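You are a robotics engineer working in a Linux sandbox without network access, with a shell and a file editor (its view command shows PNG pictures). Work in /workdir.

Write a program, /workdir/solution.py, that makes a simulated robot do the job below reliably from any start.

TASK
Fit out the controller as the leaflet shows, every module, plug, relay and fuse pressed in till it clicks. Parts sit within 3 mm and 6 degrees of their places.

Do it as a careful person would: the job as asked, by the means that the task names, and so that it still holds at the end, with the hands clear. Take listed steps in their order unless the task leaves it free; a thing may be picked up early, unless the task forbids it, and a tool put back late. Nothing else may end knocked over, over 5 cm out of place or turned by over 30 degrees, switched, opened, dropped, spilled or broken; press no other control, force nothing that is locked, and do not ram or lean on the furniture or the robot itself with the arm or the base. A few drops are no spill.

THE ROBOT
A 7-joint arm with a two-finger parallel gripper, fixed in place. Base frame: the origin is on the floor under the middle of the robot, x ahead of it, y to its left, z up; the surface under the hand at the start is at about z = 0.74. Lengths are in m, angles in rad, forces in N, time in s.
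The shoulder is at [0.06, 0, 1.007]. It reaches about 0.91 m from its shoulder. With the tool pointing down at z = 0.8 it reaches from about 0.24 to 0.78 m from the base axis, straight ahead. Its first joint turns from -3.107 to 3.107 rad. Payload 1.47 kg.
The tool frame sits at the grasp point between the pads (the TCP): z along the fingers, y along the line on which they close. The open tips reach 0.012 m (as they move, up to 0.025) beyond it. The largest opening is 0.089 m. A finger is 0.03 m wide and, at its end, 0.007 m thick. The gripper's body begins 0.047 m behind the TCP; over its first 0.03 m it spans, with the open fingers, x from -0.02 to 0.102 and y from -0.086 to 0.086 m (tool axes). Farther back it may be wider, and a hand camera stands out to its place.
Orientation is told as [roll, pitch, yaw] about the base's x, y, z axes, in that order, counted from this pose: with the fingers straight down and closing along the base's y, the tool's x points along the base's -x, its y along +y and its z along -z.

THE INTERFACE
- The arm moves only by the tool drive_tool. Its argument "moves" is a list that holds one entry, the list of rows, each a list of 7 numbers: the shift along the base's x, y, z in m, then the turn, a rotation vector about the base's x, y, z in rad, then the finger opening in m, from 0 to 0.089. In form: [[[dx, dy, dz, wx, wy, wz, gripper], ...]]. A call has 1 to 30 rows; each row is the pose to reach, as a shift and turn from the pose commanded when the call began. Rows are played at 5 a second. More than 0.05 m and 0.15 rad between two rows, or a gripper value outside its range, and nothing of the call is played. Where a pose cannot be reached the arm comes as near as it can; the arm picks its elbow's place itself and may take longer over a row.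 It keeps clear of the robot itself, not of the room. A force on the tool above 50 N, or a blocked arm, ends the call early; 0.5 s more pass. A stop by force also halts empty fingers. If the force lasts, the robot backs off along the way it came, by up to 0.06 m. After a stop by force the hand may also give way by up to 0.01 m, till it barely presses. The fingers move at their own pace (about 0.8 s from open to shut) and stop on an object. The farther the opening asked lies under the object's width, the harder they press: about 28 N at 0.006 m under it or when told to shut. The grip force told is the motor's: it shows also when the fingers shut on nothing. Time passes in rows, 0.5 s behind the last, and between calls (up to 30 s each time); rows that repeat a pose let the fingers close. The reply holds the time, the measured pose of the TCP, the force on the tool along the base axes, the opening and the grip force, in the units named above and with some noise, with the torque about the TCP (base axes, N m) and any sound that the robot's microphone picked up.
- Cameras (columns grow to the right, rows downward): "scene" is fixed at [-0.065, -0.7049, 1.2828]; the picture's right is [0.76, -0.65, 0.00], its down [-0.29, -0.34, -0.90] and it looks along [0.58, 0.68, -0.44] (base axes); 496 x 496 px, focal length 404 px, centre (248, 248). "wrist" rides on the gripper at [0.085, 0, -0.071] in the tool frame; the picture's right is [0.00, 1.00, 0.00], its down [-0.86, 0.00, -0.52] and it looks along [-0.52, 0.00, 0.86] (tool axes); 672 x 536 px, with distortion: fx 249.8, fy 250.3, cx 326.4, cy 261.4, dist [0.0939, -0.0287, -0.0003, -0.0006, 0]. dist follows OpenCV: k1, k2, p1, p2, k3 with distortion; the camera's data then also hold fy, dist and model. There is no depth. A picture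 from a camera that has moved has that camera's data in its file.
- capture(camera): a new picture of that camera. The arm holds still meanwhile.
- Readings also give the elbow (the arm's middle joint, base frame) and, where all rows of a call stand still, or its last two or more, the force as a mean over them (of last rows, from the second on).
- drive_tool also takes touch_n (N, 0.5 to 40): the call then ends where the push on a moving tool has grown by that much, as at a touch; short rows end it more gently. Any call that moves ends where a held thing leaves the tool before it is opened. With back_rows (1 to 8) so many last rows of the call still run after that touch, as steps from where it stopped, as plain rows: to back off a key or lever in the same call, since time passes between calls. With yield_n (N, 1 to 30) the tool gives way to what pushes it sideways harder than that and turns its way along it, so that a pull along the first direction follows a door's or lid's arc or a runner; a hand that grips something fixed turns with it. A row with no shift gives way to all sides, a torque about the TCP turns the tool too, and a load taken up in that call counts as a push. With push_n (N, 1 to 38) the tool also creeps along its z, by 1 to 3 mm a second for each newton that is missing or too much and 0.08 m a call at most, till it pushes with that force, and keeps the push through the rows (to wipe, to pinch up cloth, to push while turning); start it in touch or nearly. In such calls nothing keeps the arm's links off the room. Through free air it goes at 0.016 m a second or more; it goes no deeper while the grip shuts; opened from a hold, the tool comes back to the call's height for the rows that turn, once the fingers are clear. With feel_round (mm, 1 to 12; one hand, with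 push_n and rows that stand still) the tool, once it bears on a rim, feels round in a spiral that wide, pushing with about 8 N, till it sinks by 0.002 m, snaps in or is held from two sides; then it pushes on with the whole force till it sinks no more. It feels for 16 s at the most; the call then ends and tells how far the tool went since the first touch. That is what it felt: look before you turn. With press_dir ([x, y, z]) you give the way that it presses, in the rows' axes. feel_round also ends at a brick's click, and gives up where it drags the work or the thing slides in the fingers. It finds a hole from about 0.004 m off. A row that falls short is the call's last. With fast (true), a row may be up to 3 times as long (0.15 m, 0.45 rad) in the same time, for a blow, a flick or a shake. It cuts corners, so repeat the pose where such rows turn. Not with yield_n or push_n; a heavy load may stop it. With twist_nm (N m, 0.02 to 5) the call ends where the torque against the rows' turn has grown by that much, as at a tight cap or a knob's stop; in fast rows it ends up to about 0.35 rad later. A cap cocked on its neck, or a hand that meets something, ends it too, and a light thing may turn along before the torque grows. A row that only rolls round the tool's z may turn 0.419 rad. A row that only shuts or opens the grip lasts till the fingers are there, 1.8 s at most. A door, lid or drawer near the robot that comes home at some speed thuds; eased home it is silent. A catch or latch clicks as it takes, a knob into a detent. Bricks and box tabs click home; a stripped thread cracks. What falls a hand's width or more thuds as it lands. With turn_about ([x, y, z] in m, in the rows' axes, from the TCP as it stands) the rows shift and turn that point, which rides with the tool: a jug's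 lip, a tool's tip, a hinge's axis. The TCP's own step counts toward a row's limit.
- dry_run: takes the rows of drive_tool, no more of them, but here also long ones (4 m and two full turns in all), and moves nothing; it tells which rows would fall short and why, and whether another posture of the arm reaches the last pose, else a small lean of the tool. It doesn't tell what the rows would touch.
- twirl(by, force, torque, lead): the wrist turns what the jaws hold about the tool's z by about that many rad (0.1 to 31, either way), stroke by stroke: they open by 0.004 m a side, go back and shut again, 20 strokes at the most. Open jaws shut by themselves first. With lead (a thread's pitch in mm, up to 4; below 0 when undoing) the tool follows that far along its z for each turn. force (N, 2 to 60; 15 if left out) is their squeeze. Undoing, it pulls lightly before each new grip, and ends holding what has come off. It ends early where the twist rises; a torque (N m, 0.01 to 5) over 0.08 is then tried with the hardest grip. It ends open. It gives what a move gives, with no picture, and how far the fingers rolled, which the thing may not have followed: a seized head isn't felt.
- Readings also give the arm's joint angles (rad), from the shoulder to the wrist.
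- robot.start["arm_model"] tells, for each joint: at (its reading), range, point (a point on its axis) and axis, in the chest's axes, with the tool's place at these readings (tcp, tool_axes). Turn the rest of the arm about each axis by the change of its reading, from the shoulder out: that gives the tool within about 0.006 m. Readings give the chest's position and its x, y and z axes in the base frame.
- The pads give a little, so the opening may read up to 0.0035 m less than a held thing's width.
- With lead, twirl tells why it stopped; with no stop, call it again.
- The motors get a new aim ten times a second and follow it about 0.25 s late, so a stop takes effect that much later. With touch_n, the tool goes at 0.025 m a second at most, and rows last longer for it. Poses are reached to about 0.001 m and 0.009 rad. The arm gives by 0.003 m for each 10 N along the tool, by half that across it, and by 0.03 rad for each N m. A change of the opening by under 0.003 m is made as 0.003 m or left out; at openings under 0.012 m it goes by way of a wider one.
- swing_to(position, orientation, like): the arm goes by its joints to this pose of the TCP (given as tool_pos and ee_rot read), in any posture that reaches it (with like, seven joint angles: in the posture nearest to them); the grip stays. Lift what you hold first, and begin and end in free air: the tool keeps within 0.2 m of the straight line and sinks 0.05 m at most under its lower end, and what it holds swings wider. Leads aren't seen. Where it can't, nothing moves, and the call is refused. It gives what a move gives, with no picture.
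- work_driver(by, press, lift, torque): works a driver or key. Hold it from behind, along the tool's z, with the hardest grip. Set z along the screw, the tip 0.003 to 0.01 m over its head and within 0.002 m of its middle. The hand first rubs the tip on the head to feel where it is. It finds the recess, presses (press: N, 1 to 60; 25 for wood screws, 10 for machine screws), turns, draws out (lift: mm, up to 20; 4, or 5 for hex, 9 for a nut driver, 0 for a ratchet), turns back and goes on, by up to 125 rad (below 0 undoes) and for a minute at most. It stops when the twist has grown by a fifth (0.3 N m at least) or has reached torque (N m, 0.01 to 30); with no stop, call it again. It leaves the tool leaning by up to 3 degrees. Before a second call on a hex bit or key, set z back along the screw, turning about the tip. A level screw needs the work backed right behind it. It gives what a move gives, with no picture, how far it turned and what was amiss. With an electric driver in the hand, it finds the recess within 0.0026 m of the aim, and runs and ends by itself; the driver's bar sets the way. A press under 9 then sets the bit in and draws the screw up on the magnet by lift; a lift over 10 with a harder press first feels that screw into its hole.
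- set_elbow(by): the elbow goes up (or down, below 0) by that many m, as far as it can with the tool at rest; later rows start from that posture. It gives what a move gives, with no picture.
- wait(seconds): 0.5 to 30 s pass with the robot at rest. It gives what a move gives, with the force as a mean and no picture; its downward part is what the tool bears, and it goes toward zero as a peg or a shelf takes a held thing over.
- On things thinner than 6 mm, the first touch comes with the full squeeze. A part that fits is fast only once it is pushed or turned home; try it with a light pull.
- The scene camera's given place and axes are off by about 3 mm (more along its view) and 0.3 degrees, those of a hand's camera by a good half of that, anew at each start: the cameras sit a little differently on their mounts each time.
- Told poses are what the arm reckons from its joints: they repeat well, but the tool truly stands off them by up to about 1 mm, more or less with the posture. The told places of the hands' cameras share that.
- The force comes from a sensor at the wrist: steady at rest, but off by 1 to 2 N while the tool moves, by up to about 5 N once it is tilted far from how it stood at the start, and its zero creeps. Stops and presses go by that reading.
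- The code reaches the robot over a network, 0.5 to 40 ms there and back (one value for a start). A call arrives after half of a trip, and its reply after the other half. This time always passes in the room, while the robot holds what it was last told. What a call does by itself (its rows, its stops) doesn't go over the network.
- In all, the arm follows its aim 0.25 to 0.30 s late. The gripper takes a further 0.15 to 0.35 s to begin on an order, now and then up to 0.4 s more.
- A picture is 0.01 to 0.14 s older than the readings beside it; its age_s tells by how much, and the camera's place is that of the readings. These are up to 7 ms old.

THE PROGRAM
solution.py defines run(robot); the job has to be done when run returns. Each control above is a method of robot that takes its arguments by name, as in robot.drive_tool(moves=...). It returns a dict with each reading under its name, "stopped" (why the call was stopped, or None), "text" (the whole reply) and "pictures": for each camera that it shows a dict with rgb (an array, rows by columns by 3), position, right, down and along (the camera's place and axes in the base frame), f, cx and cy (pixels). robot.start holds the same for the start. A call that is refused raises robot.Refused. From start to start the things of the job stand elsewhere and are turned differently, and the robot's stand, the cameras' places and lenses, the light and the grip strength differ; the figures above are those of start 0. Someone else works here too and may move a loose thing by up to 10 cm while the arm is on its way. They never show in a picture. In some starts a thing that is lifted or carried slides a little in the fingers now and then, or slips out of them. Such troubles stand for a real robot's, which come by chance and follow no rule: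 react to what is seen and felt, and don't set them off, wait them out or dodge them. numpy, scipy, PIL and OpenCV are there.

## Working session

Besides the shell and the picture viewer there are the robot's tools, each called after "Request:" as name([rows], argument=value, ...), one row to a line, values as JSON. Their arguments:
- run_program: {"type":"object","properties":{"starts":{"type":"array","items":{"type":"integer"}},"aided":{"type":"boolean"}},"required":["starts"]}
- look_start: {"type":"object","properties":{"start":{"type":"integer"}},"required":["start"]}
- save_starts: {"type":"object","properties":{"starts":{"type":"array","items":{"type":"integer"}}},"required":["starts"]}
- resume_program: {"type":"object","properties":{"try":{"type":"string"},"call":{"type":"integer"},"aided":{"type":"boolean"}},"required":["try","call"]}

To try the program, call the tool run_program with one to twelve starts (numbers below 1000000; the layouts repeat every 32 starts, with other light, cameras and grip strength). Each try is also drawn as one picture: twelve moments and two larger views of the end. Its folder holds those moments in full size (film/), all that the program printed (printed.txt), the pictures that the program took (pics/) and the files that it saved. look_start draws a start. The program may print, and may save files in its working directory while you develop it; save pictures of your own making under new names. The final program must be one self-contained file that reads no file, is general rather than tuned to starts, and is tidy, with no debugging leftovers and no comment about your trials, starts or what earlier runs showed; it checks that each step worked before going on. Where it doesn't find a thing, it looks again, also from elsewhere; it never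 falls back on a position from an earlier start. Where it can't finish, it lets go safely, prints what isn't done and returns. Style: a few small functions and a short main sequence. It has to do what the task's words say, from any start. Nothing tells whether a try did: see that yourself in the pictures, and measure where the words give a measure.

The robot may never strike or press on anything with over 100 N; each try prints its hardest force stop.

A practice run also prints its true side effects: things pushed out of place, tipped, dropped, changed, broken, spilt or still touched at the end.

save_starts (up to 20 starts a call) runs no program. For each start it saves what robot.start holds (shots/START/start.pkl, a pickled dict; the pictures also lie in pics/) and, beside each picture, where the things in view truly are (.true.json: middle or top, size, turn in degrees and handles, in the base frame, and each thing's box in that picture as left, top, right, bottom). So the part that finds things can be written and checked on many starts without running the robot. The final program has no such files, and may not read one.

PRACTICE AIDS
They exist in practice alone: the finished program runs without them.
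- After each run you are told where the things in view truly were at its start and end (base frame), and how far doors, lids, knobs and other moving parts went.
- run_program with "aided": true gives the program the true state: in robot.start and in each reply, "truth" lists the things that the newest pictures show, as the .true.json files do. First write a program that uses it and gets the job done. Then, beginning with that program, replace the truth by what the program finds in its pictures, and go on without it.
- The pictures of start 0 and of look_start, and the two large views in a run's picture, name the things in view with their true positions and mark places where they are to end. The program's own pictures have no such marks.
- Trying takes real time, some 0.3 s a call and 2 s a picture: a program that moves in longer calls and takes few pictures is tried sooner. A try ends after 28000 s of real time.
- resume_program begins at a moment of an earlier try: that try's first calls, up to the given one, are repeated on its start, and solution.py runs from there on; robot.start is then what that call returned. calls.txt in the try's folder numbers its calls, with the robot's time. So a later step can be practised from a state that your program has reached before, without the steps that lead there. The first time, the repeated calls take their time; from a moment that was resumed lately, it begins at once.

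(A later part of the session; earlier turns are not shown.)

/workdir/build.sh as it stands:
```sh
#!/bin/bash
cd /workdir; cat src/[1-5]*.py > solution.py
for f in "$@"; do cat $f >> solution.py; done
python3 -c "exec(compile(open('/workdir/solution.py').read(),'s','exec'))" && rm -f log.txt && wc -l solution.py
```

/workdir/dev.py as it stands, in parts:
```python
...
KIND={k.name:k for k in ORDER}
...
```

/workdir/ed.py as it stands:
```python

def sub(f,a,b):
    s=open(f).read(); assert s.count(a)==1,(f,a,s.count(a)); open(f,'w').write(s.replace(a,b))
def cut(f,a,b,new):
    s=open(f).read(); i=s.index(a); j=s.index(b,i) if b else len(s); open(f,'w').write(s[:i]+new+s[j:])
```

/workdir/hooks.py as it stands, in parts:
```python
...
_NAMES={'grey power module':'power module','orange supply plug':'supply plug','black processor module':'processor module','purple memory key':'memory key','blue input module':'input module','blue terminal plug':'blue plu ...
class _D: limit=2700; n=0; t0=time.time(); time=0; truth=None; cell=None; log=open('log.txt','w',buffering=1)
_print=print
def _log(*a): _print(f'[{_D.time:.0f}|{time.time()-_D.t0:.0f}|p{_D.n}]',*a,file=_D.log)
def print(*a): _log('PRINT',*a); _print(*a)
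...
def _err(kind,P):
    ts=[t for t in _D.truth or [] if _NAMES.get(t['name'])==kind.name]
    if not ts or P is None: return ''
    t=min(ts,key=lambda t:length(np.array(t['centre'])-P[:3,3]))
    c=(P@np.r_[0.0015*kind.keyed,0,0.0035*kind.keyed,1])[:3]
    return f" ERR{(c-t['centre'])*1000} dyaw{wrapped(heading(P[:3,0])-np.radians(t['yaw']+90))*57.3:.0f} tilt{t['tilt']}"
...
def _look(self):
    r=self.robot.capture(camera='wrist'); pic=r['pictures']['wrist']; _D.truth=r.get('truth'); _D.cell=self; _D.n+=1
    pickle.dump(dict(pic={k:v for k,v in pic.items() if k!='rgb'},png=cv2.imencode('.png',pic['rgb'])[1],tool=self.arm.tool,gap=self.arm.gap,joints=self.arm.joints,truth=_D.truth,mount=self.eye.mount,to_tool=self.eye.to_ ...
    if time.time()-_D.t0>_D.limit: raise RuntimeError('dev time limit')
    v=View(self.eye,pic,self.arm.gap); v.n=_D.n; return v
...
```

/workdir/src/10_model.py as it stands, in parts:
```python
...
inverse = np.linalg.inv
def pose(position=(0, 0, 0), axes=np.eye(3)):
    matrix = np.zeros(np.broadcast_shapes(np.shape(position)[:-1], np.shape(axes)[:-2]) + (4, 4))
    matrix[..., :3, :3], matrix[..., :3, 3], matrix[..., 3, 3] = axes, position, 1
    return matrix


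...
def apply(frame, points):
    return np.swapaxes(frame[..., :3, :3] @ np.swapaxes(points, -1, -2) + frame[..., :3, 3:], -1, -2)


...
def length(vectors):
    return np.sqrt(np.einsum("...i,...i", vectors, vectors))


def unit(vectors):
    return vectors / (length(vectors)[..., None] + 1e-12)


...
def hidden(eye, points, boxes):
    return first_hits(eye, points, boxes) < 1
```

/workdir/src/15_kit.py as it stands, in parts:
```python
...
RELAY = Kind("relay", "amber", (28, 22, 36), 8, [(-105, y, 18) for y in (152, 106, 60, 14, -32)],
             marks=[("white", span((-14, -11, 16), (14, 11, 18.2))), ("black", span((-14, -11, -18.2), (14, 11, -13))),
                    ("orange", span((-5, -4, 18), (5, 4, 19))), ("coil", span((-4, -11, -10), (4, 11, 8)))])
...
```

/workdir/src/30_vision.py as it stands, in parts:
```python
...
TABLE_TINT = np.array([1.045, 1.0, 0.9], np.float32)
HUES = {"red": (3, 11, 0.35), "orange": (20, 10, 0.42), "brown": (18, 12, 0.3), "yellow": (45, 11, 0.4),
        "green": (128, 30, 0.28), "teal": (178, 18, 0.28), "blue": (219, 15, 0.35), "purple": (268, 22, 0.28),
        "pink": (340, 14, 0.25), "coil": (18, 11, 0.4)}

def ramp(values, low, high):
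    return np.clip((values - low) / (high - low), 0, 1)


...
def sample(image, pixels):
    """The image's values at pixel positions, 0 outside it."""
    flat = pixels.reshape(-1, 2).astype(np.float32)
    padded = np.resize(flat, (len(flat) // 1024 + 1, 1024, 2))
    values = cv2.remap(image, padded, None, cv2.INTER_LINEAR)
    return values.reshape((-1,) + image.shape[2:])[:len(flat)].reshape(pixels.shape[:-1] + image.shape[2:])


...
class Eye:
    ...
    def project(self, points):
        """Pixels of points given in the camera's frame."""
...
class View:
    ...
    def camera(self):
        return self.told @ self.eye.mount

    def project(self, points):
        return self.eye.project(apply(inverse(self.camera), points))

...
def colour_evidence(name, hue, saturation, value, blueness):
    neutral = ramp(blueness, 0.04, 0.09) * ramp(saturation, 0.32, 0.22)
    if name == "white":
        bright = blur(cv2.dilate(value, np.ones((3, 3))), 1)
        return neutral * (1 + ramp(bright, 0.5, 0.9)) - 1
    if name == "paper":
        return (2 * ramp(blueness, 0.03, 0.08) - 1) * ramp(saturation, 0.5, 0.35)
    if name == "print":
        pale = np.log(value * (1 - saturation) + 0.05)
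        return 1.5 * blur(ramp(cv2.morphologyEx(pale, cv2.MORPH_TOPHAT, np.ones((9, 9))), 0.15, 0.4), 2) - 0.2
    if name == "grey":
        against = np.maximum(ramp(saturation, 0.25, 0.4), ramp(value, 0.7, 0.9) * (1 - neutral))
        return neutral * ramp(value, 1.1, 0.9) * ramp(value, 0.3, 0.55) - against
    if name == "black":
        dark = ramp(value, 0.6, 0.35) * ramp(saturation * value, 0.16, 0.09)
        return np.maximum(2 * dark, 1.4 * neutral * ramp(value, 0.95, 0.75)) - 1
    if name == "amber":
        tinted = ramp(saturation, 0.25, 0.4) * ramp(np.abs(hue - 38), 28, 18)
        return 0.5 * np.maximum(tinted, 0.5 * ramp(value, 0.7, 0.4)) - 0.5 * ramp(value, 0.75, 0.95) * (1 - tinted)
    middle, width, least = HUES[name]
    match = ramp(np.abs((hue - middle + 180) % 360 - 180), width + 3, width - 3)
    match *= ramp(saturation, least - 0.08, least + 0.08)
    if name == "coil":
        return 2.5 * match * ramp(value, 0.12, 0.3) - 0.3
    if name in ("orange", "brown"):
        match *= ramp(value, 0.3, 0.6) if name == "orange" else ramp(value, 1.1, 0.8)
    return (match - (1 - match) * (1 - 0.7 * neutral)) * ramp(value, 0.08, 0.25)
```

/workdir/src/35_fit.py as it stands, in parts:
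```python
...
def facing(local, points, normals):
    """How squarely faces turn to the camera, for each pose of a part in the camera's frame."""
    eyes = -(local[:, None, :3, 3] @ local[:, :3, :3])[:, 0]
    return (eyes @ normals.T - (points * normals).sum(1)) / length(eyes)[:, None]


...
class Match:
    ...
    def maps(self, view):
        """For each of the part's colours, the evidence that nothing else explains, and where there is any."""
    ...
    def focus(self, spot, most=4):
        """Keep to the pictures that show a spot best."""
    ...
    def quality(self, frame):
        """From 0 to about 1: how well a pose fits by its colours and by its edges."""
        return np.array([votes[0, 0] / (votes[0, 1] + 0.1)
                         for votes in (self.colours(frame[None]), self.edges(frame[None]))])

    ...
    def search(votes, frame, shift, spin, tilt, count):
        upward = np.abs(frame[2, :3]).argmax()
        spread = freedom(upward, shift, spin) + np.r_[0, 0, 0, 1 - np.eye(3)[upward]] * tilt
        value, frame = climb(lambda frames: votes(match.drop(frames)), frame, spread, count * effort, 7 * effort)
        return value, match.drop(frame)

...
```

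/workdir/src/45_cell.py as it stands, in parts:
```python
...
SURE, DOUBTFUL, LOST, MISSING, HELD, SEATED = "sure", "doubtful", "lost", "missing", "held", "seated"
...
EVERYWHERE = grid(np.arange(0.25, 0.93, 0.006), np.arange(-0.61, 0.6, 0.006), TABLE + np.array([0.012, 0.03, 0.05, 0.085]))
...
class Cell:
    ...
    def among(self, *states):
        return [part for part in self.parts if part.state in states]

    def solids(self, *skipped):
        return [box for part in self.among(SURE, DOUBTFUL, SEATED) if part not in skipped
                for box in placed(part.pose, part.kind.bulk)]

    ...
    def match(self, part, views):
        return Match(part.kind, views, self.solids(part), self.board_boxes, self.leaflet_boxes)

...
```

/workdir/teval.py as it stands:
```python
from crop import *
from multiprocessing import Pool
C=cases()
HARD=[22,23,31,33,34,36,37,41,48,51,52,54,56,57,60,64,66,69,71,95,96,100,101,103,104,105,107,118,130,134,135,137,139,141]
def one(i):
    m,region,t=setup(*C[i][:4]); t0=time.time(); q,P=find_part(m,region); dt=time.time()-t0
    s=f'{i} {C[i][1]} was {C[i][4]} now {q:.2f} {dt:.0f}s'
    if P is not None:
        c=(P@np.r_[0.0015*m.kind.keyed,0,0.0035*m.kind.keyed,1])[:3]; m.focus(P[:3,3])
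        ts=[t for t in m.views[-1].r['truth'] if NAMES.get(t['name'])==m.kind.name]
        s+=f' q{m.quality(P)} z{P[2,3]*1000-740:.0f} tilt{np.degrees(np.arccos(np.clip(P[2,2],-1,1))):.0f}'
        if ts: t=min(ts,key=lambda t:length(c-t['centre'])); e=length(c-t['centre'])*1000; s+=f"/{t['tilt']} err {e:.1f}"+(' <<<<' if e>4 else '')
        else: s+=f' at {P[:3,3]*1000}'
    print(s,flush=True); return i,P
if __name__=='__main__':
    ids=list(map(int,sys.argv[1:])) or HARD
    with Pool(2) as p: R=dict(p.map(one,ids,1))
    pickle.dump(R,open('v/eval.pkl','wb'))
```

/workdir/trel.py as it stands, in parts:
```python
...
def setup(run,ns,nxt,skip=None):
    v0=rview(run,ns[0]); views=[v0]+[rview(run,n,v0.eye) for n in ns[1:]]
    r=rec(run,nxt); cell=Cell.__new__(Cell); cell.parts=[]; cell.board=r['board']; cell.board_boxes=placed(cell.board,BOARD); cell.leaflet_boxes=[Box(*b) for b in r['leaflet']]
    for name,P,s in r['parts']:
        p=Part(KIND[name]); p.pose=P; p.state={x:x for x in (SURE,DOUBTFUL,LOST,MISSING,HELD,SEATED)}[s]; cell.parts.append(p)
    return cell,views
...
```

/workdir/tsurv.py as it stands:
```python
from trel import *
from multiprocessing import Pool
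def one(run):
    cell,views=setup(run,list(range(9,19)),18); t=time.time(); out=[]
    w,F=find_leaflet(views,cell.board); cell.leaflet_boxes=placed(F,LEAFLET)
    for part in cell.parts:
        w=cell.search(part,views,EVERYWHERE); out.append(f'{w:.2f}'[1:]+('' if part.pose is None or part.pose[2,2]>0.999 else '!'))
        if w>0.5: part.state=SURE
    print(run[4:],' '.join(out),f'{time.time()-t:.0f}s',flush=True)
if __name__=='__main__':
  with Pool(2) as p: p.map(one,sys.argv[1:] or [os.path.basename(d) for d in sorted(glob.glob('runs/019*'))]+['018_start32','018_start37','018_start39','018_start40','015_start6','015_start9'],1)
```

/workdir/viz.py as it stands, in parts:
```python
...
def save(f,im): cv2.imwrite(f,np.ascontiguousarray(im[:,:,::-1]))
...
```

```bash
cd /workdir && export OMP_NUM_THREADS=1 OPENBLAS_NUM_THREADS=1 && python3 - <<'E'
from trel import *
rows=[]
for run in ('019_start34','019_start35','019_start45','019_start42','018_start40'):
    cell,views=setup(run,list(range(9,19)),19)
    part=[p for p in cell.parts if p.kind.colour=='pink'][0]
    w=cell.search(part,views,EVERYWHERE)
    m=cell.match(part,views); t=part.pose[:3,3]; m.focus(t)
    print(run,w,t,part.pose[2,:3],m.quality(part.pose))
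    row=[]
    for v in m.used[:3]:
        u=v.project(t[None])[0].astype(int)
        h,s,val,b=v.tones
        ims=[v.rgb]+[np.repeat(np.uint8(np.clip(128+127*x,0,255))[...,None],3,2) for x in (m.maps(v)['pink'][...,0],m.maps(v)['print'][...,0])]
        row+=[cv2.resize(cv2.getRectSubPix(i,(48,48),tuple(map(float,u))),None,fx=3,fy=3) for i in ims]
        w_=(slice(u[1]-12,u[1]+12),slice(u[0]-12,u[0]+12)); k=(np.abs((h[w_]-340+180)%360-180)<30)&(s[w_]>0.15)
        print('   hue',np.percentile((h[w_][k]+180)%360+180,[10,50,90]),'sat',np.percentile(s[w_][k],[10,50,90]))
    rows.append(np.hstack(row))
viz.save('v/a.png',np.vstack(rows))
E
```

```text
{'amber': 108, 'white': 20, 'coil': 12, 'black': 44, 'orange': 4}
019_start34 0.3172332254070269 [0.45 0.27 0.75] [0. 0. 1.] [0.21 0.48]
   hue [337.6  344.43 357.68] sat [0.21 0.4  0.44]
   hue [338.01 340.94 344.89] sat [0.2  0.4  0.44]
   hue [337.29 349.75 362.86] sat [0.23 0.37 0.42]
019_start35 0.3864080698886435 [0.53 0.27 0.75] [-0. -0. -1.] [0.3 0.5]
   hue [336.39 348.84 360.44] sat [0.21 0.39 0.45]
   hue [337.69 340.99 343.41] sat [0.23 0.42 0.44]
   hue [338.54 344.63 360.08] sat [0.22 0.38 0.44]
019_start45 0.41336495027469505 [0.55 0.21 0.75] [ 1.  0. -0.] [0.3  0.48]
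   hue [337.22 339.66 351.69] sat [0.22 0.37 0.45]
   hue [337.23 343.98 359.76] sat [0.21 0.35 0.45]
   hue [336.99 351.04 359.46] sat [0.24 0.4  0.45]
019_start42 0.4248824202756598 [0.56 0.32 0.75] [0. 0. 1.] [0.3  0.54]
   hue [339.49 343.25 360.41] sat [0.21 0.35 0.43]
   hue [339.73 344.52 362.2 ] sat [0.22 0.36 0.43]
   hue [339.61 343.68 359.97] sat [0.24 0.4  0.45]
018_start40 0.43238163371865124 [0.57 0.34 0.75] [0. 0. 1.] [0.36 0.52]
   hue [340.39 343.46 362.49] sat [0.22 0.36 0.43]
   hue [340.76 345.73 363.37] sat [0.23 0.37 0.43]
   hue [341.87 344.64 352.03] sat [0.23 0.4  0.45]
```

View /workdir/v/a.png

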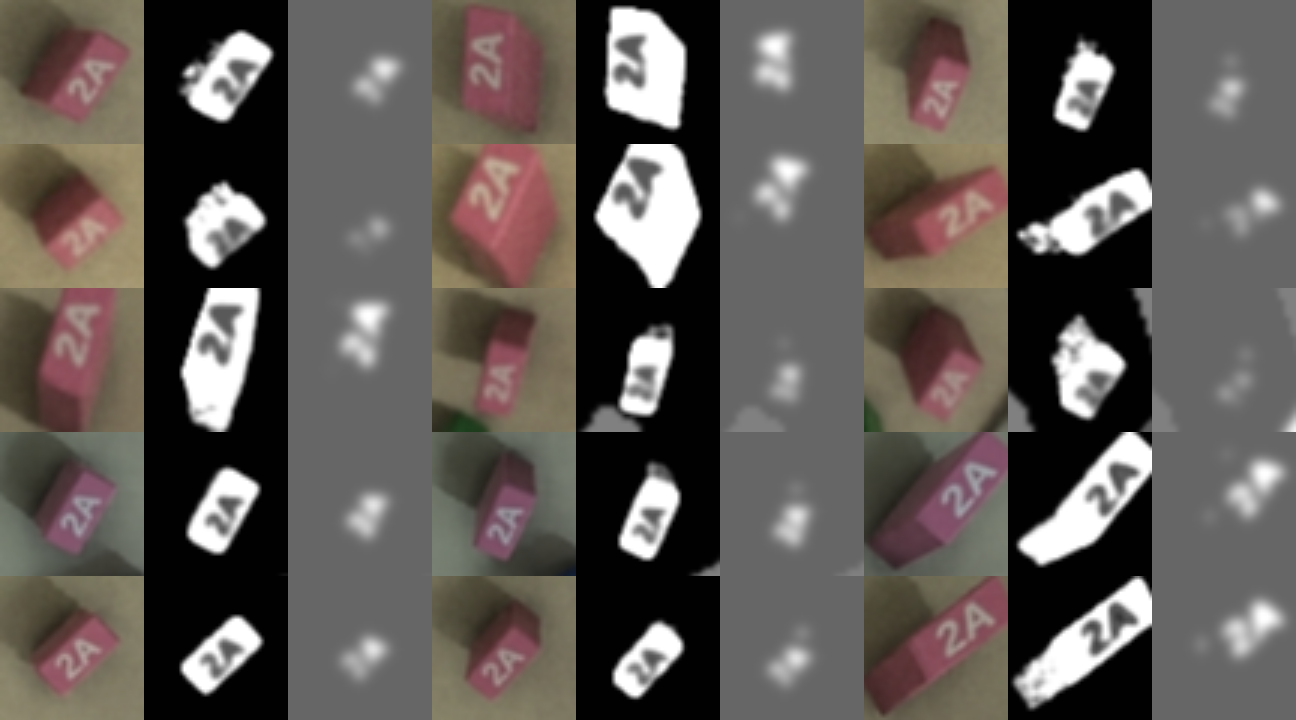

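```bash
cd /workdir && export OMP_NUM_THREADS=1 OPENBLAS_NUM_THREADS=1 && python3 - <<'E'
from trel import *
# colour statistics of each kind's faces over the surveys
S={}
for run in ('019_start34','019_start35','019_start45','019_start42','018_start40','019_start33','019_start36','019_start43','019_start44','018_start37'):
    cell,views=setup(run,list(range(9,19)),19)
    for p in cell.parts:
        if p.state is not SURE or p.kind is RELAY: continue
        pts,nrm,col=p.kind.skin; k=col==p.kind.colour
        others=cell.solids(p)+cell.board_boxes
        for v in views:
            W=apply(p.pose,pts[k]); f=facing((inverse(v.camera)@p.pose)[None],pts[k],unit(nrm[k]))[0]>0.4
            inner=(np.sort(p.kind.size/2-np.abs(pts[k]),1)[:,1]>0.003)
            ok=f&inner&~hidden(v.camera[:3,3],W,others+v.hand)
            px=v.project(W); ok&=sample(v.open,px)>0.99
            if ok.any():
                i=px[ok].round().astype(int); S.setdefault(p.kind.name,[]).append(np.stack([t[i[:,1],i[:,0]] for t in v.tones],1))
for n,a in S.items():
    a=np.vstack(a); c=KIND[n].colour
    if c in HUES: a[:,0]=(a[:,0]-HUES[c][0]+180)%360-180+HUES[c][0]
    print(n,HUES.get(c),len(a),'hue',np.percentile(a[:,0],[3,15,50,85,97]).round(),'sat',np.percentile(a[:,1],[3,15,50,85,97]),'val',np.percentile(a[:,2],[3,50,97]))
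E
```

```text
{'white': 20, 'orange': 4, 'black': 44, 'coil': 12, 'amber': 108}
power module None 1053 hue [ 41.  84. 198. 219. 233.] sat [0.01 0.02 0.05 0.09 0.17] val [0.09 0.67 0.87]
processor module None 1347 hue [ 27.  36.  51. 227. 264.] sat [0.02 0.05 0.11 0.17 0.24] val [0.15 0.33 0.45]
input module (219, 15, 0.35) 1090 hue [201. 216. 218. 220. 225.] sat [0.14 0.41 0.63 0.71 0.77] val [0.12 0.66 1.13]
output module (3, 11, 0.35) 1054 hue [-5.  0.  6.  9. 24.] sat [0.28 0.47 0.7  0.77 0.85] val [0.1  0.58 0.99]
analogue module (45, 11, 0.4) 1000 hue [40. 42. 44. 46. 48.] sat [0.35 0.52 0.78 0.86 0.9 ] val [0.14 0.67 1.34]
bus module (128, 30, 0.28) 1574 hue [106. 121. 128. 136. 144.] sat [0.24 0.42 0.55 0.6  0.65] val [0.09 0.46 0.87]
supply plug (20, 10, 0.42) 924 hue [17. 21. 23. 24. 24.] sat [0.4  0.58 0.71 0.78 0.81] val [0.31 0.83 1.21]
memory key (268, 22, 0.28) 492 hue [263. 265. 267. 271. 277.] sat [0.37 0.48 0.54 0.57 0.58] val [0.34 0.72 0.88]
blue plug (219, 15, 0.35) 859 hue [216. 218. 220. 222. 224.] sat [0.3  0.41 0.54 0.64 0.69] val [0.3  0.91 1.25]
red plug (3, 11, 0.35) 788 hue [-10.  -3.   3.   6.   8.] sat [0.25 0.42 0.63 0.73 0.77] val [0.38 0.87 1.19]
yellow plug (45, 11, 0.4) 838 hue [41. 42. 44. 45. 46.] sat [0.33 0.56 0.73 0.84 0.87] val [0.48 1.   1.23]
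green plug (128, 30, 0.28) 1036 hue [114. 118. 129. 138. 150.] sat [0.17 0.28 0.47 0.57 0.62] val [0.25 0.66 1.1 ]
4 A fuse (178, 18, 0.28) 336 hue [161. 163. 167. 173. 177.] sat [0.37 0.42 0.5  0.54 0.56] val [0.25 0.35 0.58]
1 A fuse (18, 12, 0.3) 291 hue [23. 24. 25. 27. 28.] sat [0.43 0.5  0.55 0.59 0.63] val [0.25 0.33 0.46]
2 A fuse (340, 14, 0.25) 115 hue [340. 340. 343. 349. 353.] sat [0.4  0.42 0.44 0.45 0.46] val [0.55 0.88 1.05]
```

```bash
cd /workdir && export OMP_NUM_THREADS=1 OPENBLAS_NUM_THREADS=1 && python3 - <<'E'
from ed import *
f='src/30_vision.py'
sub(f,'"brown": (18, 12, 0.3)','"brown": (20, 13, 0.3)')
sub(f,'"green": (128, 30, 0.28), "teal": (178, 18, 0.28)','"green": (127, 27, 0.28), "teal": (174, 20, 0.28)')
sub(f,'"pink": (340, 14, 0.25)','"pink": (346, 20, 0.25)')
sub(f,'''    if name in ("orange", "brown"):
        match *= ramp(value, 0.3, 0.6) if name == "orange" else ramp(value, 1.1, 0.8)
''','''    if name in ("orange", "brown"):
        match *= ramp(value, 0.3, 0.6) if name == "orange" else ramp(value, 1.1, 0.8)
    if name == "pink":
        match *= ramp(saturation, 0.62, 0.52)
''')
E
python3 tsurv.py; python3 teval.py
```

```text
{'orange': 4, 'white': 20, 'amber': 108, 'coil': 12, 'black': 44}
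start33 .60 .83 .73 .78 .81 .80 .71 .58 .74 .84 .84 .69 .62 .72 .67 .70 .69 .60 .65 .70 16s
start34 .65 .67 .63 .78 .76 .72 .73 .51 .72 .81 .84 .69 .66 .68 .68 .67 .62 .55 .54 .58 20s
start35 .59 .62 .71 .71 .73 .67 .71 .50 .69 .73 .79 .58 .63 .63 .60 .61 .62 .57 .55 .63 16s
start36 .39 .67 .64 .72 .75 .74 .74 .50 .67 .80 .81 .62 .67 .68 .55 .58 .67 .57 .61 .60 24s
start42 .69 .68 .73 .71 .74 .77 .65 .53 .87 .85 .90 .74 .69 .64 .70 .69 .67 .63 .61 .66 17s
start43 .67 .68 .77 .71 .78 .77 .79 .55 .76 .86 .81 .71 .66 .63 .70 .70 .65 .56 .68 .69 17s
start44 .70 .66 .76 .75 .81 .78 .67 .56 .78 .88 .82 .72 .70 .69 .61 .67 .69 .51 .62 .68 14s
start32 .65 .66 .64 .74 .78 .74 .73 .53 .75 .87 .83 .75 .63 .71 .65 .68 .66 .59 .59 .64 14s
start45 .66 .76 .71 .77 .77 .67 .76 .52 .72 .75 .80 .67 .61 .60 .68 .70 .67 .50 .58 .63 15s
start37 .72 .58 .76 .74 .80 .76 .68 .56 .85 .90 .88 .76 .80 .71 .64 .76 .71 .64 .63 .68 18s
start39 .71 .71 .63 .74 .77 .77 .81 .51 .72 .82 .87 .74 .70 .65 .68 .72 .56 .68 .65 .66 25s
start6 .63 .66 .68 .70 .78 .79 .76 .56 .83 .84 .84 .74 .70 .70 .66 .68 .68 .55 .61 .68 14s
start40 .69 .69 .65 .72 .75 .78 .78 .54 .77 .84 .86 .73 .66 .70 .69 .68 .66 .64 .59 .61 21s
start9 .67 .67 .74 .77 .76 .80 .70 .56 .72 .80 .81 .67 .62 .67 .64 .66 .66 .62 .61 .62 14s
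22 processor module was 0.22 now 0.48 10s q[0.38 0.69] z43 tilt74/76 err 1.0
23 processor module was 0.19 now 0.22 11s q[0.31 0.14] z46 tilt90/76 err 27.9 <<<<
31 output module was 0.49 now 0.90 9s q[0.92 0.89] z40 tilt90/90 err 2.6
33 output module was 0.47 now 0.63 8s q[0.59 0.67] z54 tilt0/0 err 1.2
36 output module was 0.51 now 0.53 8s q[0.53 0.58] z52 tilt29/31 err 2.0
34 output module was 0.4 now 0.54 9s q[0.49 0.6 ] z54 tilt0/0 err 1.5
41 analogue module was 0.48 now 0.93 8s q[0.93 0.93] z40 tilt90/90 err 1.5
37 analogue module was 0.88 now 0.96 8s q[0.95 1.02] z18 tilt96/95 err 1.5
48 relay was 0.38 now 0.42 9s q[0.34 0.59] z11 tilt84/0 err 48.5 <<<<
51 relay was 0.27 now 0.30 9s q[0.24 0.37] z18 tilt180/1 err 139.7 <<<<
52 relay was 0.27 now 0.34 11s q[0.28 0.5 ] z23 tilt92/90 err 2.2
54 relay was 0.46 now 0.47 14s q[0.35 0.62] z14 tilt90/90 err 0.6
57 relay was 0.48 now 0.51 1s q[0.47 0.56] z11 tilt90/90 err 1.4
56 relay was 0.42 now 0.43 5s q[0.28 0.66] z14 tilt90/90 err 0.7
64 1 A fuse was 0.57 now 0.62 5s q[0.7  0.55] z33 tilt90 at [ 536.55 -153.37  773.07]
66 1 A fuse was 0.65 now 0.70 5s q[0.86 0.57] z33 tilt90 at [ 536.45 -153.45  773.07]
60 relay was 0.3 now 0.33 15s q[0.12 0.33] z46 tilt130/4 err 56.4 <<<<
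69 2 A fuse was 0.54 now 0.58 5s q[0.7  0.54] z18 tilt19 at [490.46  42.87 757.6 ]
71 4 A fuse was 0.51 now 0.77 5s q[0.89 0.72] z19 tilt80 at [ 572.38 -152.34  759.25]
95 supply plug was 0.5 now 0.55 5s q[0.55 0.55] z17 tilt90/90 err 2.3
96 supply plug was 0.57 now 0.64 5s q[0.63 0.71] z19 tilt88/90 err 1.8
100 memory key was 0.47 now 0.71 5s q[0.85 0.59] z29 tilt90/90 err 0.3
101 memory key was 0.43 now 0.73 5s q[0.89 0.6 ] z29 tilt90/90 err 0.5
103 red plug was 0.5 now 0.70 6s q[0.88 0.61] z28 tilt50/50 err 0.3
104 red plug was 0.5 now 0.73 6s q[0.89 0.65] z29 tilt50/50 err 0.6
105 red plug was 0.49 now 0.70 6s q[0.89 0.6 ] z29 tilt50/51 err 0.7
118 green plug was 0.68 now 0.68 1s q[0.61 0.76] z8 tilt90/90 err 0.9
107 red plug was 0.81 now 0.80 6s q[0.91 0.76] z37 tilt103/102 err 2.3
130 relay was 0.31 now 0.37 9s q[0.32 0.43] z37 tilt90/90 err 2.4
134 relay was 0.35 now 0.41 11s q[0.31 0.63] z10 tilt83/90 err 1.2
135 relay was 0.41 now 0.45 7s q[0.33 0.61] z11 tilt90/90 err 0.4
137 relay was 0.31 now 0.46 9s q[0.34 0.71] z37 tilt85/90 err 0.7
141 relay was 0.37 now 0.43 5s q[0.33 0.63] z39 tilt83/90 err 1.7
139 relay was 0.36 now 0.37 15s q[0.28 0.48] z37 tilt90/90 err 1.5
```

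```bash
cd /workdir && python3 - <<'E'
from ed import *
sub('hooks.py',"    if time.time()-_D.t0>_D.limit","""    for p in self.among(SEATED):
        ts=[t for t in _D.truth or [] if _NAMES.get(t['name'])==p.kind.name]
        if ts:
            d=min(length(np.array(t['centre'])-(p.pose@np.r_[0.0015*p.kind.keyed,0,0.0035*p.kind.keyed,1])[:3]) for t in ts)
            if d>0.0035 and (p.kind is not RELAY or d<0.025) and p.kind.name not in _D.told: _D.told.add(p.kind.name); _log('UNSEATED',p.kind.name,_err(p.kind,p.pose))
    if time.time()-_D.t0>_D.limit""")
sub('hooks.py',"class _D: limit=2700;","class _D: told=set(); limit=2700;")
E
./build.sh hooks.py; rm -rf runs/*/pics; cat lg.sh
```

```text
1434 solution.py
#!/bin/bash
# lg.sh run [from-time] [lines]
sed -E 's/\|[0-9]+\|/|/; s/ +/ /g; s/region \[([^]]*)\]/r[\1]/; s/\[([0-9]+), ([0-9]+, ){3,}([0-9]+)\]/[\1..\3]/; s/up\[-?0.0, -?0.0, 1.0\]//g' runs/$1/log.txt | awk -F'[[|]' -v t=${2:-0} '$2>=t' | grep -Ev "${4:-ZZZ}" | cut -c1-200 | head -${3:-40}
```

Request:
run_program(starts=[33,36,43,46,47,64,65,66], aided=true)

```text
start 33: the program ran to its end; ended at 856 s after 553 calls; force stops 0; side effects: none; picture: runs/022_start33/film.png
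truly, at the start (base frame, m): grey power module middle [0.786, 0.333, 0.771], turned -66.0 degrees; orange supply plug middle [0.516, -0.227, 0.753], turned -77.0 degrees; black processor module middle [0.727, -0.252, 0.771], turned -115.0 degrees; purple memory key middle [0.473, 0.427, 0.753], turned -109.0 degrees; blue input module middle [0.659, 0.352, 0.771], turned -80.0 degrees; blue terminal plug middle [0.565, 0.309, 0.753], turned -84.0 degrees; red output module middle [0.788, -0.349, 0.771], turned -75.0 degrees; red terminal plug middle [0.463, -0.27, 0.753], turned -102.0 degrees; yellow analogue module middle [0.678, -0.379, 0.771], turned -107.0 degrees; yellow terminal plug middle [0.589, -0.335, 0.753], turned -114.0 degrees; green bus module middle [0.66, 0.215, 0.771], turned -76.0 degrees; green terminal plug middle [0.574, 0.232, 0.753], turned -59.0 degrees; plug-in relay middle [0.413, 0.32, 0.758], turned -84.0 degrees; plug-in relay middle [0.394, -0.168, 0.758], turned -114.0 degrees; plug-in relay middle [0.405, 0.258, 0.758], turned -86.0 degrees; plug-in relay middle [0.366, -0.239, 0.758], turned -54.0 degrees
truly, at the end (base frame, m): grey power module middle [0.646, 0.116, 0.787], turned -90.0 degrees; orange supply plug middle [0.628, 0.116, 0.825], turned -90.0 degrees; black processor module middle [0.646, 0.048, 0.787], turned -90.0 degrees; purple memory key middle [0.628, 0.048, 0.825], turned -90.0 degrees; blue input module middle [0.646, -0.01, 0.787], turned -90.0 degrees; blue terminal plug middle [0.628, -0.01, 0.825], turned -90.0 degrees; red output module middle [0.645, -0.062, 0.788], turned -90.0 degrees; red terminal plug middle [0.627, -0.062, 0.825], turned -90.0 degrees; yellow analogue module middle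 [0.646, -0.114, 0.787], turned -90.0 degrees; yellow terminal plug middle [0.628, -0.114, 0.825], turned -90.0 degrees; green bus module middle [0.646, -0.166, 0.787], turned -90.0 degrees; green terminal plug middle [0.628, -0.166, 0.825], turned -90.0 degrees; plug-in relay middle [0.539, -0.052, 0.776], turned -90.0 degrees; plug-in relay middle [0.539, 0.04, 0.776], turned -90.0 degrees; plug-in relay middle [0.539, 0.086, 0.776], turned -90.0 degrees; plug-in relay middle [0.539, -0.006, 0.776], turned -90.0 degrees
All parts are fitted.

start 36: the program ran to its end; ended at 1114 s after 730 calls; force stops 0; side effects: none; picture: runs/022_start36/film.png
truly, at the start (base frame, m): grey power module middle [0.793, 0.293, 0.771], turned -68.0 degrees; orange supply plug middle [0.552, -0.305, 0.753], turned -112.0 degrees; black processor module middle [0.744, -0.268, 0.771], turned -93.0 degrees; purple memory key middle [0.516, 0.345, 0.753], turned -117.0 degrees; blue input module middle [0.68, 0.3, 0.771], turned -113.0 degrees; blue terminal plug middle [0.512, 0.292, 0.753], turned -66.0 degrees; red output module middle [0.71, -0.469, 0.771], turned -63.0 degrees; red terminal plug middle [0.465, -0.314, 0.753], turned -59.0 degrees; yellow analogue module middle [0.764, -0.37, 0.771], turned -56.0 degrees; yellow terminal plug middle [0.616, -0.324, 0.753], turned -65.0 degrees; green bus module middle [0.676, 0.213, 0.771], turned -78.0 degrees; green terminal plug middle [0.506, 0.201, 0.753], turned -64.0 degrees; plug-in relay middle [0.404, 0.392, 0.758], turned -77.0 degrees; plug-in relay middle [0.446, -0.163, 0.758], turned -79.0 degrees; plug-in relay middle [0.409, 0.321, 0.758], turned -45.0 degrees; plug-in relay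 middle [0.599, -0.231, 0.758], turned -112.0 degrees
truly, at the end (base frame, m): grey power module middle [0.646, 0.116, 0.787], turned -90.0 degrees; orange supply plug middle [0.628, 0.116, 0.825], turned -90.0 degrees; black processor module middle [0.646, 0.048, 0.787], turned -90.0 degrees; purple memory key middle [0.628, 0.048, 0.825], turned 90.0 degrees; blue input module middle [0.645, -0.01, 0.788], turned -90.0 degrees; blue terminal plug middle [0.628, -0.01, 0.825], turned -90.0 degrees; red output module middle [0.646, -0.062, 0.787], turned -90.0 degrees; red terminal plug middle [0.628, -0.062, 0.825], turned -90.0 degrees; yellow analogue module middle [0.646, -0.114, 0.787], turned -90.0 degrees; yellow terminal plug middle [0.628, -0.114, 0.825], turned -90.0 degrees; green bus module middle [0.646, -0.166, 0.788], turned -90.0 degrees; green terminal plug middle [0.628, -0.166, 0.825], turned -90.0 degrees; plug-in relay middle [0.539, -0.052, 0.776], turned -90.0 degrees; plug-in relay middle [0.539, 0.086, 0.776], turned -90.0 degrees; plug-in relay middle [0.539, -0.006, 0.776], turned -90.0 degrees; plug-in relay middle [0.539, 0.04, 0.776], turned -90.0 degrees
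All parts are fitted.

start 43: the program ran to its end; ended at 955 s after 581 calls; force stops 0; side effects: none; picture: runs/022_start43/film.png
truly, at the start (base frame, m): grey power module middle [0.726, 0.434, 0.771], turned -110.0 degrees; orange supply plug middle [0.603, -0.307, 0.753], turned -71.0 degrees; black processor module middle [0.782, -0.264, 0.771], turned -63.0 degrees; purple memory key middle [0.551, 0.28, 0.753], turned -116.0 degrees; blue input module middle [0.788, 0.306, 0.771], turned -121.0 degrees; blue terminal plug middle [0.606, 0.269, 0.753], turned -93.0 degrees; red output module middle [0.683, -0.45, 0.771], turned -67.0 degrees; red terminal plug middle [0.587, -0.367, 0.753], turned -103.0 degrees; yellow analogue module middle [0.68, -0.343, 0.771], turned -76.0 degrees; yellow terminal plug middle [0.657, -0.229, 0.753], turned -77.0 degrees; green bus module middle [0.669, 0.198, 0.771], turned -76.0 degrees; green terminal plug middle [0.536, 0.244, 0.753], turned -93.0 degrees; plug-in relay middle [0.624, 0.401, 0.758], turned -117.0 degrees; plug-in relay middle [0.507, -0.231, 0.758], turned -117.0 degrees; plug-in relay middle [0.378, 0.241, 0.758], turned -59.0 degrees; plug-in relay middle [0.423, -0.337, 0.758], turned -76.0 degrees
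truly, at the end (base frame, m): grey power module middle [0.646, 0.116, 0.787], turned -90.0 degrees; orange supply plug middle [0.628, 0.116, 0.825], turned -89.0 degrees; black processor module middle [0.646, 0.048, 0.787], turned -90.0 degrees; purple memory key middle [0.628, 0.048, 0.825], turned -91.0 degrees; blue input module middle [0.646, -0.01, 0.787], turned -90.0 degrees; blue terminal plug middle [0.628, -0.01, 0.825], turned -90.0 degrees; red output module middle [0.646, -0.062, 0.787], turned -90.0 degrees; red terminal plug middle [0.628, -0.062, 0.825], turned -90.0 degrees; yellow analogue module middle [0.646, -0.114, 0.787], turned -90.0 degrees; yellow terminal plug middle [0.628, -0.114, 0.825], turned -90.0 degrees; green bus module middle [0.646, -0.166, 0.787], turned -90.0 degrees; green terminal plug middle [0.628, -0.166, 0.825], turned -90.0 degrees; plug-in relay middle [0.539, -0.052, 0.776], turned -90.0 degrees; plug-in relay middle [0.539, 0.04, 0.776], turned -90.0 degrees; plug-in relay middle [0.539, 0.086, 0.776], turned -90.0 degrees; plug-in relay middle [0.539, -0.006, 0.776], turned -90.0 degrees
All parts are fitted.

start 46: the program ran to its end; ended at 1046 s after 695 calls; force stops 0; side effects: none; picture: runs/022_start46/film.png
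truly, at the start (base frame, m): grey power module middle [0.656, 0.419, 0.771], turned -56.0 degrees; orange supply plug middle [0.535, -0.257, 0.753], turned -91.0 degrees; black processor module middle [0.693, -0.256, 0.771], turned -93.0 degrees; purple memory key middle [0.455, 0.367, 0.753], turned -120.0 degrees; blue input module middle [0.669, 0.32, 0.771], turned -92.0 degrees; blue terminal plug middle [0.493, 0.19, 0.753], turned -122.0 degrees; red output module middle [0.717, -0.438, 0.771], turned -85.0 degrees; red terminal plug middle [0.465, -0.328, 0.753], turned -82.0 degrees; yellow analogue module middle [0.671, -0.333, 0.771], turned -88.0 degrees; yellow terminal plug middle [0.52, -0.331, 0.753], turned -57.0 degrees; green bus module middle [0.663, 0.246, 0.771], turned -63.0 degrees; green terminal plug middle [0.582, 0.21, 0.753], turned -80.0 degrees; plug-in relay middle [0.45, 0.411, 0.758], turned -120.0 degrees; plug-in relay middle [0.383, -0.205, 0.758], turned -54.0 degrees; plug-in relay middle [0.525, 0.332, 0.758], turned -86.0 degrees; plug-in relay middle [0.483, -0.246, 0.758], turned -69.0 degrees
truly, at the end (base frame, m): grey power module middle [0.646, 0.116, 0.787], turned -90.0 degrees; orange supply plug middle [0.628, 0.116, 0.825], turned -90.0 degrees; black processor module middle [0.646, 0.048, 0.787], turned -90.0 degrees; purple memory key middle [0.628, 0.048, 0.825], turned -90.0 degrees; blue input module middle [0.646, -0.01, 0.787], turned -90.0 degrees; blue terminal plug middle [0.628, -0.01, 0.825], turned -90.0 degrees; red output module middle [0.646, -0.062, 0.787], turned -90.0 degrees; red terminal plug middle [0.628, -0.062, 0.825], turned -90.0 degrees; yellow analogue module middle [0.646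, -0.114, 0.787], turned -90.0 degrees; yellow terminal plug middle [0.628, -0.114, 0.825], turned -90.0 degrees; green bus module middle [0.646, -0.166, 0.787], turned -90.0 degrees; green terminal plug middle [0.628, -0.166, 0.825], turned -90.0 degrees; plug-in relay middle [0.539, -0.052, 0.776], turned -90.0 degrees; plug-in relay middle [0.539, 0.04, 0.776], turned -90.0 degrees; plug-in relay middle [0.539, 0.086, 0.776], turned -90.0 degrees; plug-in relay middle [0.539, -0.006, 0.776], turned -90.0 degrees
processor module: things are not where they were
yellow plug: it slipped out of the fingers
All parts are fitted.

start 47: the program ran to its end; ended at 870 s after 557 calls; force stops 0; side effects: none; picture: runs/022_start47/film.png
truly, at the start (base frame, m): grey power module middle [0.693, 0.433, 0.771], turned -88.0 degrees; orange supply plug middle [0.698, -0.222, 0.753], turned -82.0 degrees; black processor module middle [0.682, -0.279, 0.771], turned -102.0 degrees; purple memory key middle [0.584, 0.402, 0.753], turned -65.0 degrees; blue input module middle [0.673, 0.349, 0.771], turned -61.0 degrees; blue terminal plug middle [0.572, 0.272, 0.753], turned -58.0 degrees; red output module middle [0.722, -0.435, 0.771], turned -57.0 degrees; red terminal plug middle [0.659, -0.373, 0.753], turned -95.0 degrees; yellow analogue module middle [0.793, -0.267, 0.771], turned -99.0 degrees; yellow terminal plug middle [0.593, -0.311, 0.753], turned -107.0 degrees; green bus module middle [0.654, 0.203, 0.771], turned -90.0 degrees; green terminal plug middle [0.485, 0.245, 0.753], turned -116.0 degrees; plug-in relay middle [0.406, 0.253, 0.758], turned -80.0 degrees; plug-in relay middle [0.514, -0.249, 0.758], turned -78.0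 degrees; plug-in relay middle [0.474, 0.327, 0.758], turned -84.0 degrees; plug-in relay middle [0.427, -0.314, 0.758], turned -120.0 degrees
truly, at the end (base frame, m): grey power module middle [0.646, 0.116, 0.787], turned -90.0 degrees; orange supply plug middle [0.628, 0.116, 0.825], turned -90.0 degrees; black processor module middle [0.646, 0.048, 0.787], turned -90.0 degrees; purple memory key middle [0.628, 0.048, 0.825], turned -90.0 degrees; blue input module middle [0.645, -0.01, 0.788], turned -90.0 degrees; blue terminal plug middle [0.627, -0.01, 0.825], turned -89.0 degrees; red output module middle [0.646, -0.062, 0.787], turned -90.0 degrees; red terminal plug middle [0.628, -0.062, 0.825], turned -90.0 degrees; yellow analogue module middle [0.646, -0.114, 0.788], turned -90.0 degrees; yellow terminal plug middle [0.628, -0.114, 0.825], turned -90.0 degrees; green bus module middle [0.645, -0.166, 0.788], turned -90.0 degrees; green terminal plug middle [0.627, -0.166, 0.825], turned -89.0 degrees; plug-in relay middle [0.539, 0.086, 0.776], turned -90.0 degrees; plug-in relay middle [0.539, 0.04, 0.776], turned -90.0 degrees; plug-in relay middle [0.539, -0.052, 0.776], turned -90.0 degrees; plug-in relay middle [0.539, -0.006, 0.776], turned -90.0 degrees
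All parts are fitted.

start 64: the program ran to its end; ended at 938 s after 593 calls; force stops 0; side effects: none; picture: runs/022_start64/film.png
truly, at the start (base frame, m): grey power module middle [0.785, 0.338, 0.771], turned -91.0 degrees; orange supply plug middle [0.478, -0.186, 0.753], turned -91.0 degrees; black processor module middle [0.699, -0.285, 0.771], turned -90.0 degrees; purple memory key middle [0.706, 0.266, 0.753], turned -99.0 degrees; blue input module middle [0.672, 0.305, 0.771], turned -92.0 degrees; blue terminal plug middle [0.696, 0.221, 0.753], turned -125.0 degrees; red output module middle [0.798, -0.362, 0.771], turned -91.0 degrees; red terminal plug middle [0.507, -0.367, 0.753], turned -101.0 degrees; yellow analogue module middle [0.686, -0.378, 0.771], turned -116.0 degrees; yellow terminal plug middle [0.601, -0.318, 0.753], turned -91.0 degrees; green bus module middle [0.794, 0.173, 0.771], turned -78.0 degrees; green terminal plug middle [0.636, 0.207, 0.753], turned -81.0 degrees; plug-in relay middle [0.439, 0.342, 0.758], turned -85.0 degrees; plug-in relay middle [0.382, -0.245, 0.758], turned -48.0 degrees; plug-in relay middle [0.426, 0.237, 0.758], turned -98.0 degrees; plug-in relay middle [0.399, -0.338, 0.758], turned -70.0 degrees
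truly, at the end (base frame, m): grey power module middle [0.646, 0.116, 0.787], turned -90.0 degrees; orange supply plug middle [0.628, 0.116, 0.825], turned -90.0 degrees; black processor module middle [0.646, 0.048, 0.787], turned -90.0 degrees; purple memory key middle [0.628, 0.048, 0.825], turned -90.0 degrees; blue input module middle [0.646, -0.01, 0.787], turned -90.0 degrees; blue terminal plug middle [0.628, -0.01, 0.825], turned -90.0 degrees; red output module middle [0.646, -0.062, 0.787], turned -90.0 degrees; red terminal plug middle [0.628, -0.062, 0.825], turned -90.0 degrees; yellow analogue module middle [0.646, -0.114, 0.788], turned -90.0 degrees; yellow terminal plug middle [0.628, -0.114, 0.825], turned -90.0 degrees; green bus module middle [0.646, -0.166, 0.787], turned -90.0 degrees; green terminal plug middle [0.628, -0.166, 0.825], turned -90.0 degrees; plug-in relay middle [0.539, 0.04, 0.776], turned -90.0 degrees; plug-in relay middle [0.539, -0.006, 0.776], turned -90.0 degrees; plug-in relay middle [0.539, 0.086, 0.776], turned -90.0 degrees; plug-in relay middle [0.539, -0.052, 0.776], turned -90.0 degrees
All parts are fitted.

start 65: the program ran to its end; ended at 947 s after 592 calls; force stops 0; side effects: none; picture: runs/022_start65/film.png
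truly, at the start (base frame, m): grey power module middle [0.786, 0.333, 0.771], turned -66.0 degrees; orange supply plug middle [0.516, -0.227, 0.753], turned -77.0 degrees; black processor module middle [0.727, -0.252, 0.771], turned -115.0 degrees; purple memory key middle [0.473, 0.427, 0.753], turned -109.0 degrees; blue input module middle [0.659, 0.352, 0.771], turned -80.0 degrees; blue terminal plug middle [0.565, 0.309, 0.753], turned -84.0 degrees; red output module middle [0.788, -0.349, 0.771], turned -75.0 degrees; red terminal plug middle [0.463, -0.27, 0.753], turned -102.0 degrees; yellow analogue module middle [0.678, -0.379, 0.771], turned -107.0 degrees; yellow terminal plug middle [0.589, -0.335, 0.753], turned -114.0 degrees; green bus module middle [0.66, 0.215, 0.771], turned -76.0 degrees; green terminal plug middle [0.574, 0.232, 0.753], turned -59.0 degrees; plug-in relay middle [0.413, 0.32, 0.758], turned -84.0 degrees; plug-in relay middle [0.394, -0.168, 0.758], turned -114.0 degrees; plug-in relay middle [0.405, 0.258, 0.758], turned -86.0 degrees; plug-in relay middle [0.366, -0.239, 0.758], turned -54.0 degrees
truly, at the end (base frame, m): grey power module middle [0.646, 0.116, 0.787], turned -90.0 degrees; orange supply plug middle [0.628, 0.116, 0.825], turned -90.0 degrees; black processor module middle [0.646, 0.048, 0.787], turned -90.0 degrees; purple memory key middle [0.628, 0.048, 0.825], turned -90.0 degrees; blue input module middle [0.646, -0.01, 0.788], turned -90.0 degrees; blue terminal plug middle [0.628, -0.01, 0.825], turned -90.0 degrees; red output module middle [0.646, -0.062, 0.788], turned -90.0 degrees; red terminal plug middle [0.628, -0.061, 0.825], turned -90.0 degrees; yellow analogue module middle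 [0.646, -0.114, 0.787], turned -90.0 degrees; yellow terminal plug middle [0.628, -0.114, 0.825], turned -90.0 degrees; green bus module middle [0.646, -0.166, 0.787], turned -90.0 degrees; green terminal plug middle [0.628, -0.166, 0.825], turned -90.0 degrees; plug-in relay middle [0.539, -0.052, 0.776], turned -90.0 degrees; plug-in relay middle [0.539, 0.04, 0.776], turned -90.0 degrees; plug-in relay middle [0.539, 0.086, 0.776], turned -90.0 degrees; plug-in relay middle [0.539, -0.006, 0.776], turned -90.0 degrees
All parts are fitted.

start 66: the program ran to its end; ended at 896 s after 592 calls; force stops 0; side effects: none; picture: runs/022_start66/film.png
truly, at the start (base frame, m): grey power module middle [0.688, 0.385, 0.771], turned -113.0 degrees; orange supply plug middle [0.617, -0.238, 0.753], turned -81.0 degrees; black processor module middle [0.772, -0.241, 0.771], turned -69.0 degrees; purple memory key middle [0.471, 0.426, 0.753], turned -77.0 degrees; blue input module middle [0.681, 0.293, 0.771], turned -98.0 degrees; blue terminal plug middle [0.461, 0.186, 0.753], turned -114.0 degrees; red output module middle [0.647, -0.429, 0.771], turned -88.0 degrees; red terminal plug middle [0.441, -0.258, 0.753], turned -89.0 degrees; yellow analogue module middle [0.672, -0.355, 0.771], turned -79.0 degrees; yellow terminal plug middle [0.595, -0.373, 0.753], turned -89.0 degrees; green bus module middle [0.656, 0.229, 0.771], turned -107.0 degrees; green terminal plug middle [0.546, 0.209, 0.753], turned -104.0 degrees; plug-in relay middle [0.425, 0.392, 0.758], turned -105.0 degrees; plug-in relay middle [0.417, -0.203, 0.758], turned -57.0 degrees; plug-in relay middle [0.369, 0.174, 0.758], turned -71.0 degrees; plug-in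 relay middle [0.399, -0.329, 0.758], turned -70.0 degrees
truly, at the end (base frame, m): grey power module middle [0.646, 0.116, 0.787], turned -90.0 degrees; orange supply plug middle [0.628, 0.116, 0.825], turned -90.0 degrees; black processor module middle [0.646, 0.048, 0.787], turned -90.0 degrees; purple memory key middle [0.628, 0.048, 0.825], turned -90.0 degrees; blue input module middle [0.646, -0.01, 0.787], turned -90.0 degrees; blue terminal plug middle [0.628, -0.01, 0.825], turned -90.0 degrees; red output module middle [0.646, -0.062, 0.787], turned -90.0 degrees; red terminal plug middle [0.628, -0.062, 0.825], turned -90.0 degrees; yellow analogue module middle [0.646, -0.114, 0.787], turned -90.0 degrees; yellow terminal plug middle [0.628, -0.114, 0.825], turned -90.0 degrees; green bus module middle [0.646, -0.166, 0.787], turned -90.0 degrees; green terminal plug middle [0.628, -0.166, 0.825], turned -90.0 degrees; plug-in relay middle [0.539, -0.052, 0.776], turned -90.0 degrees; plug-in relay middle [0.539, 0.04, 0.776], turned -89.0 degrees; plug-in relay middle [0.539, 0.086, 0.776], turned -90.0 degrees; plug-in relay middle [0.539, -0.006, 0.776], turned -90.0 degrees
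power module: things are not where they were
All parts are fitted.
```

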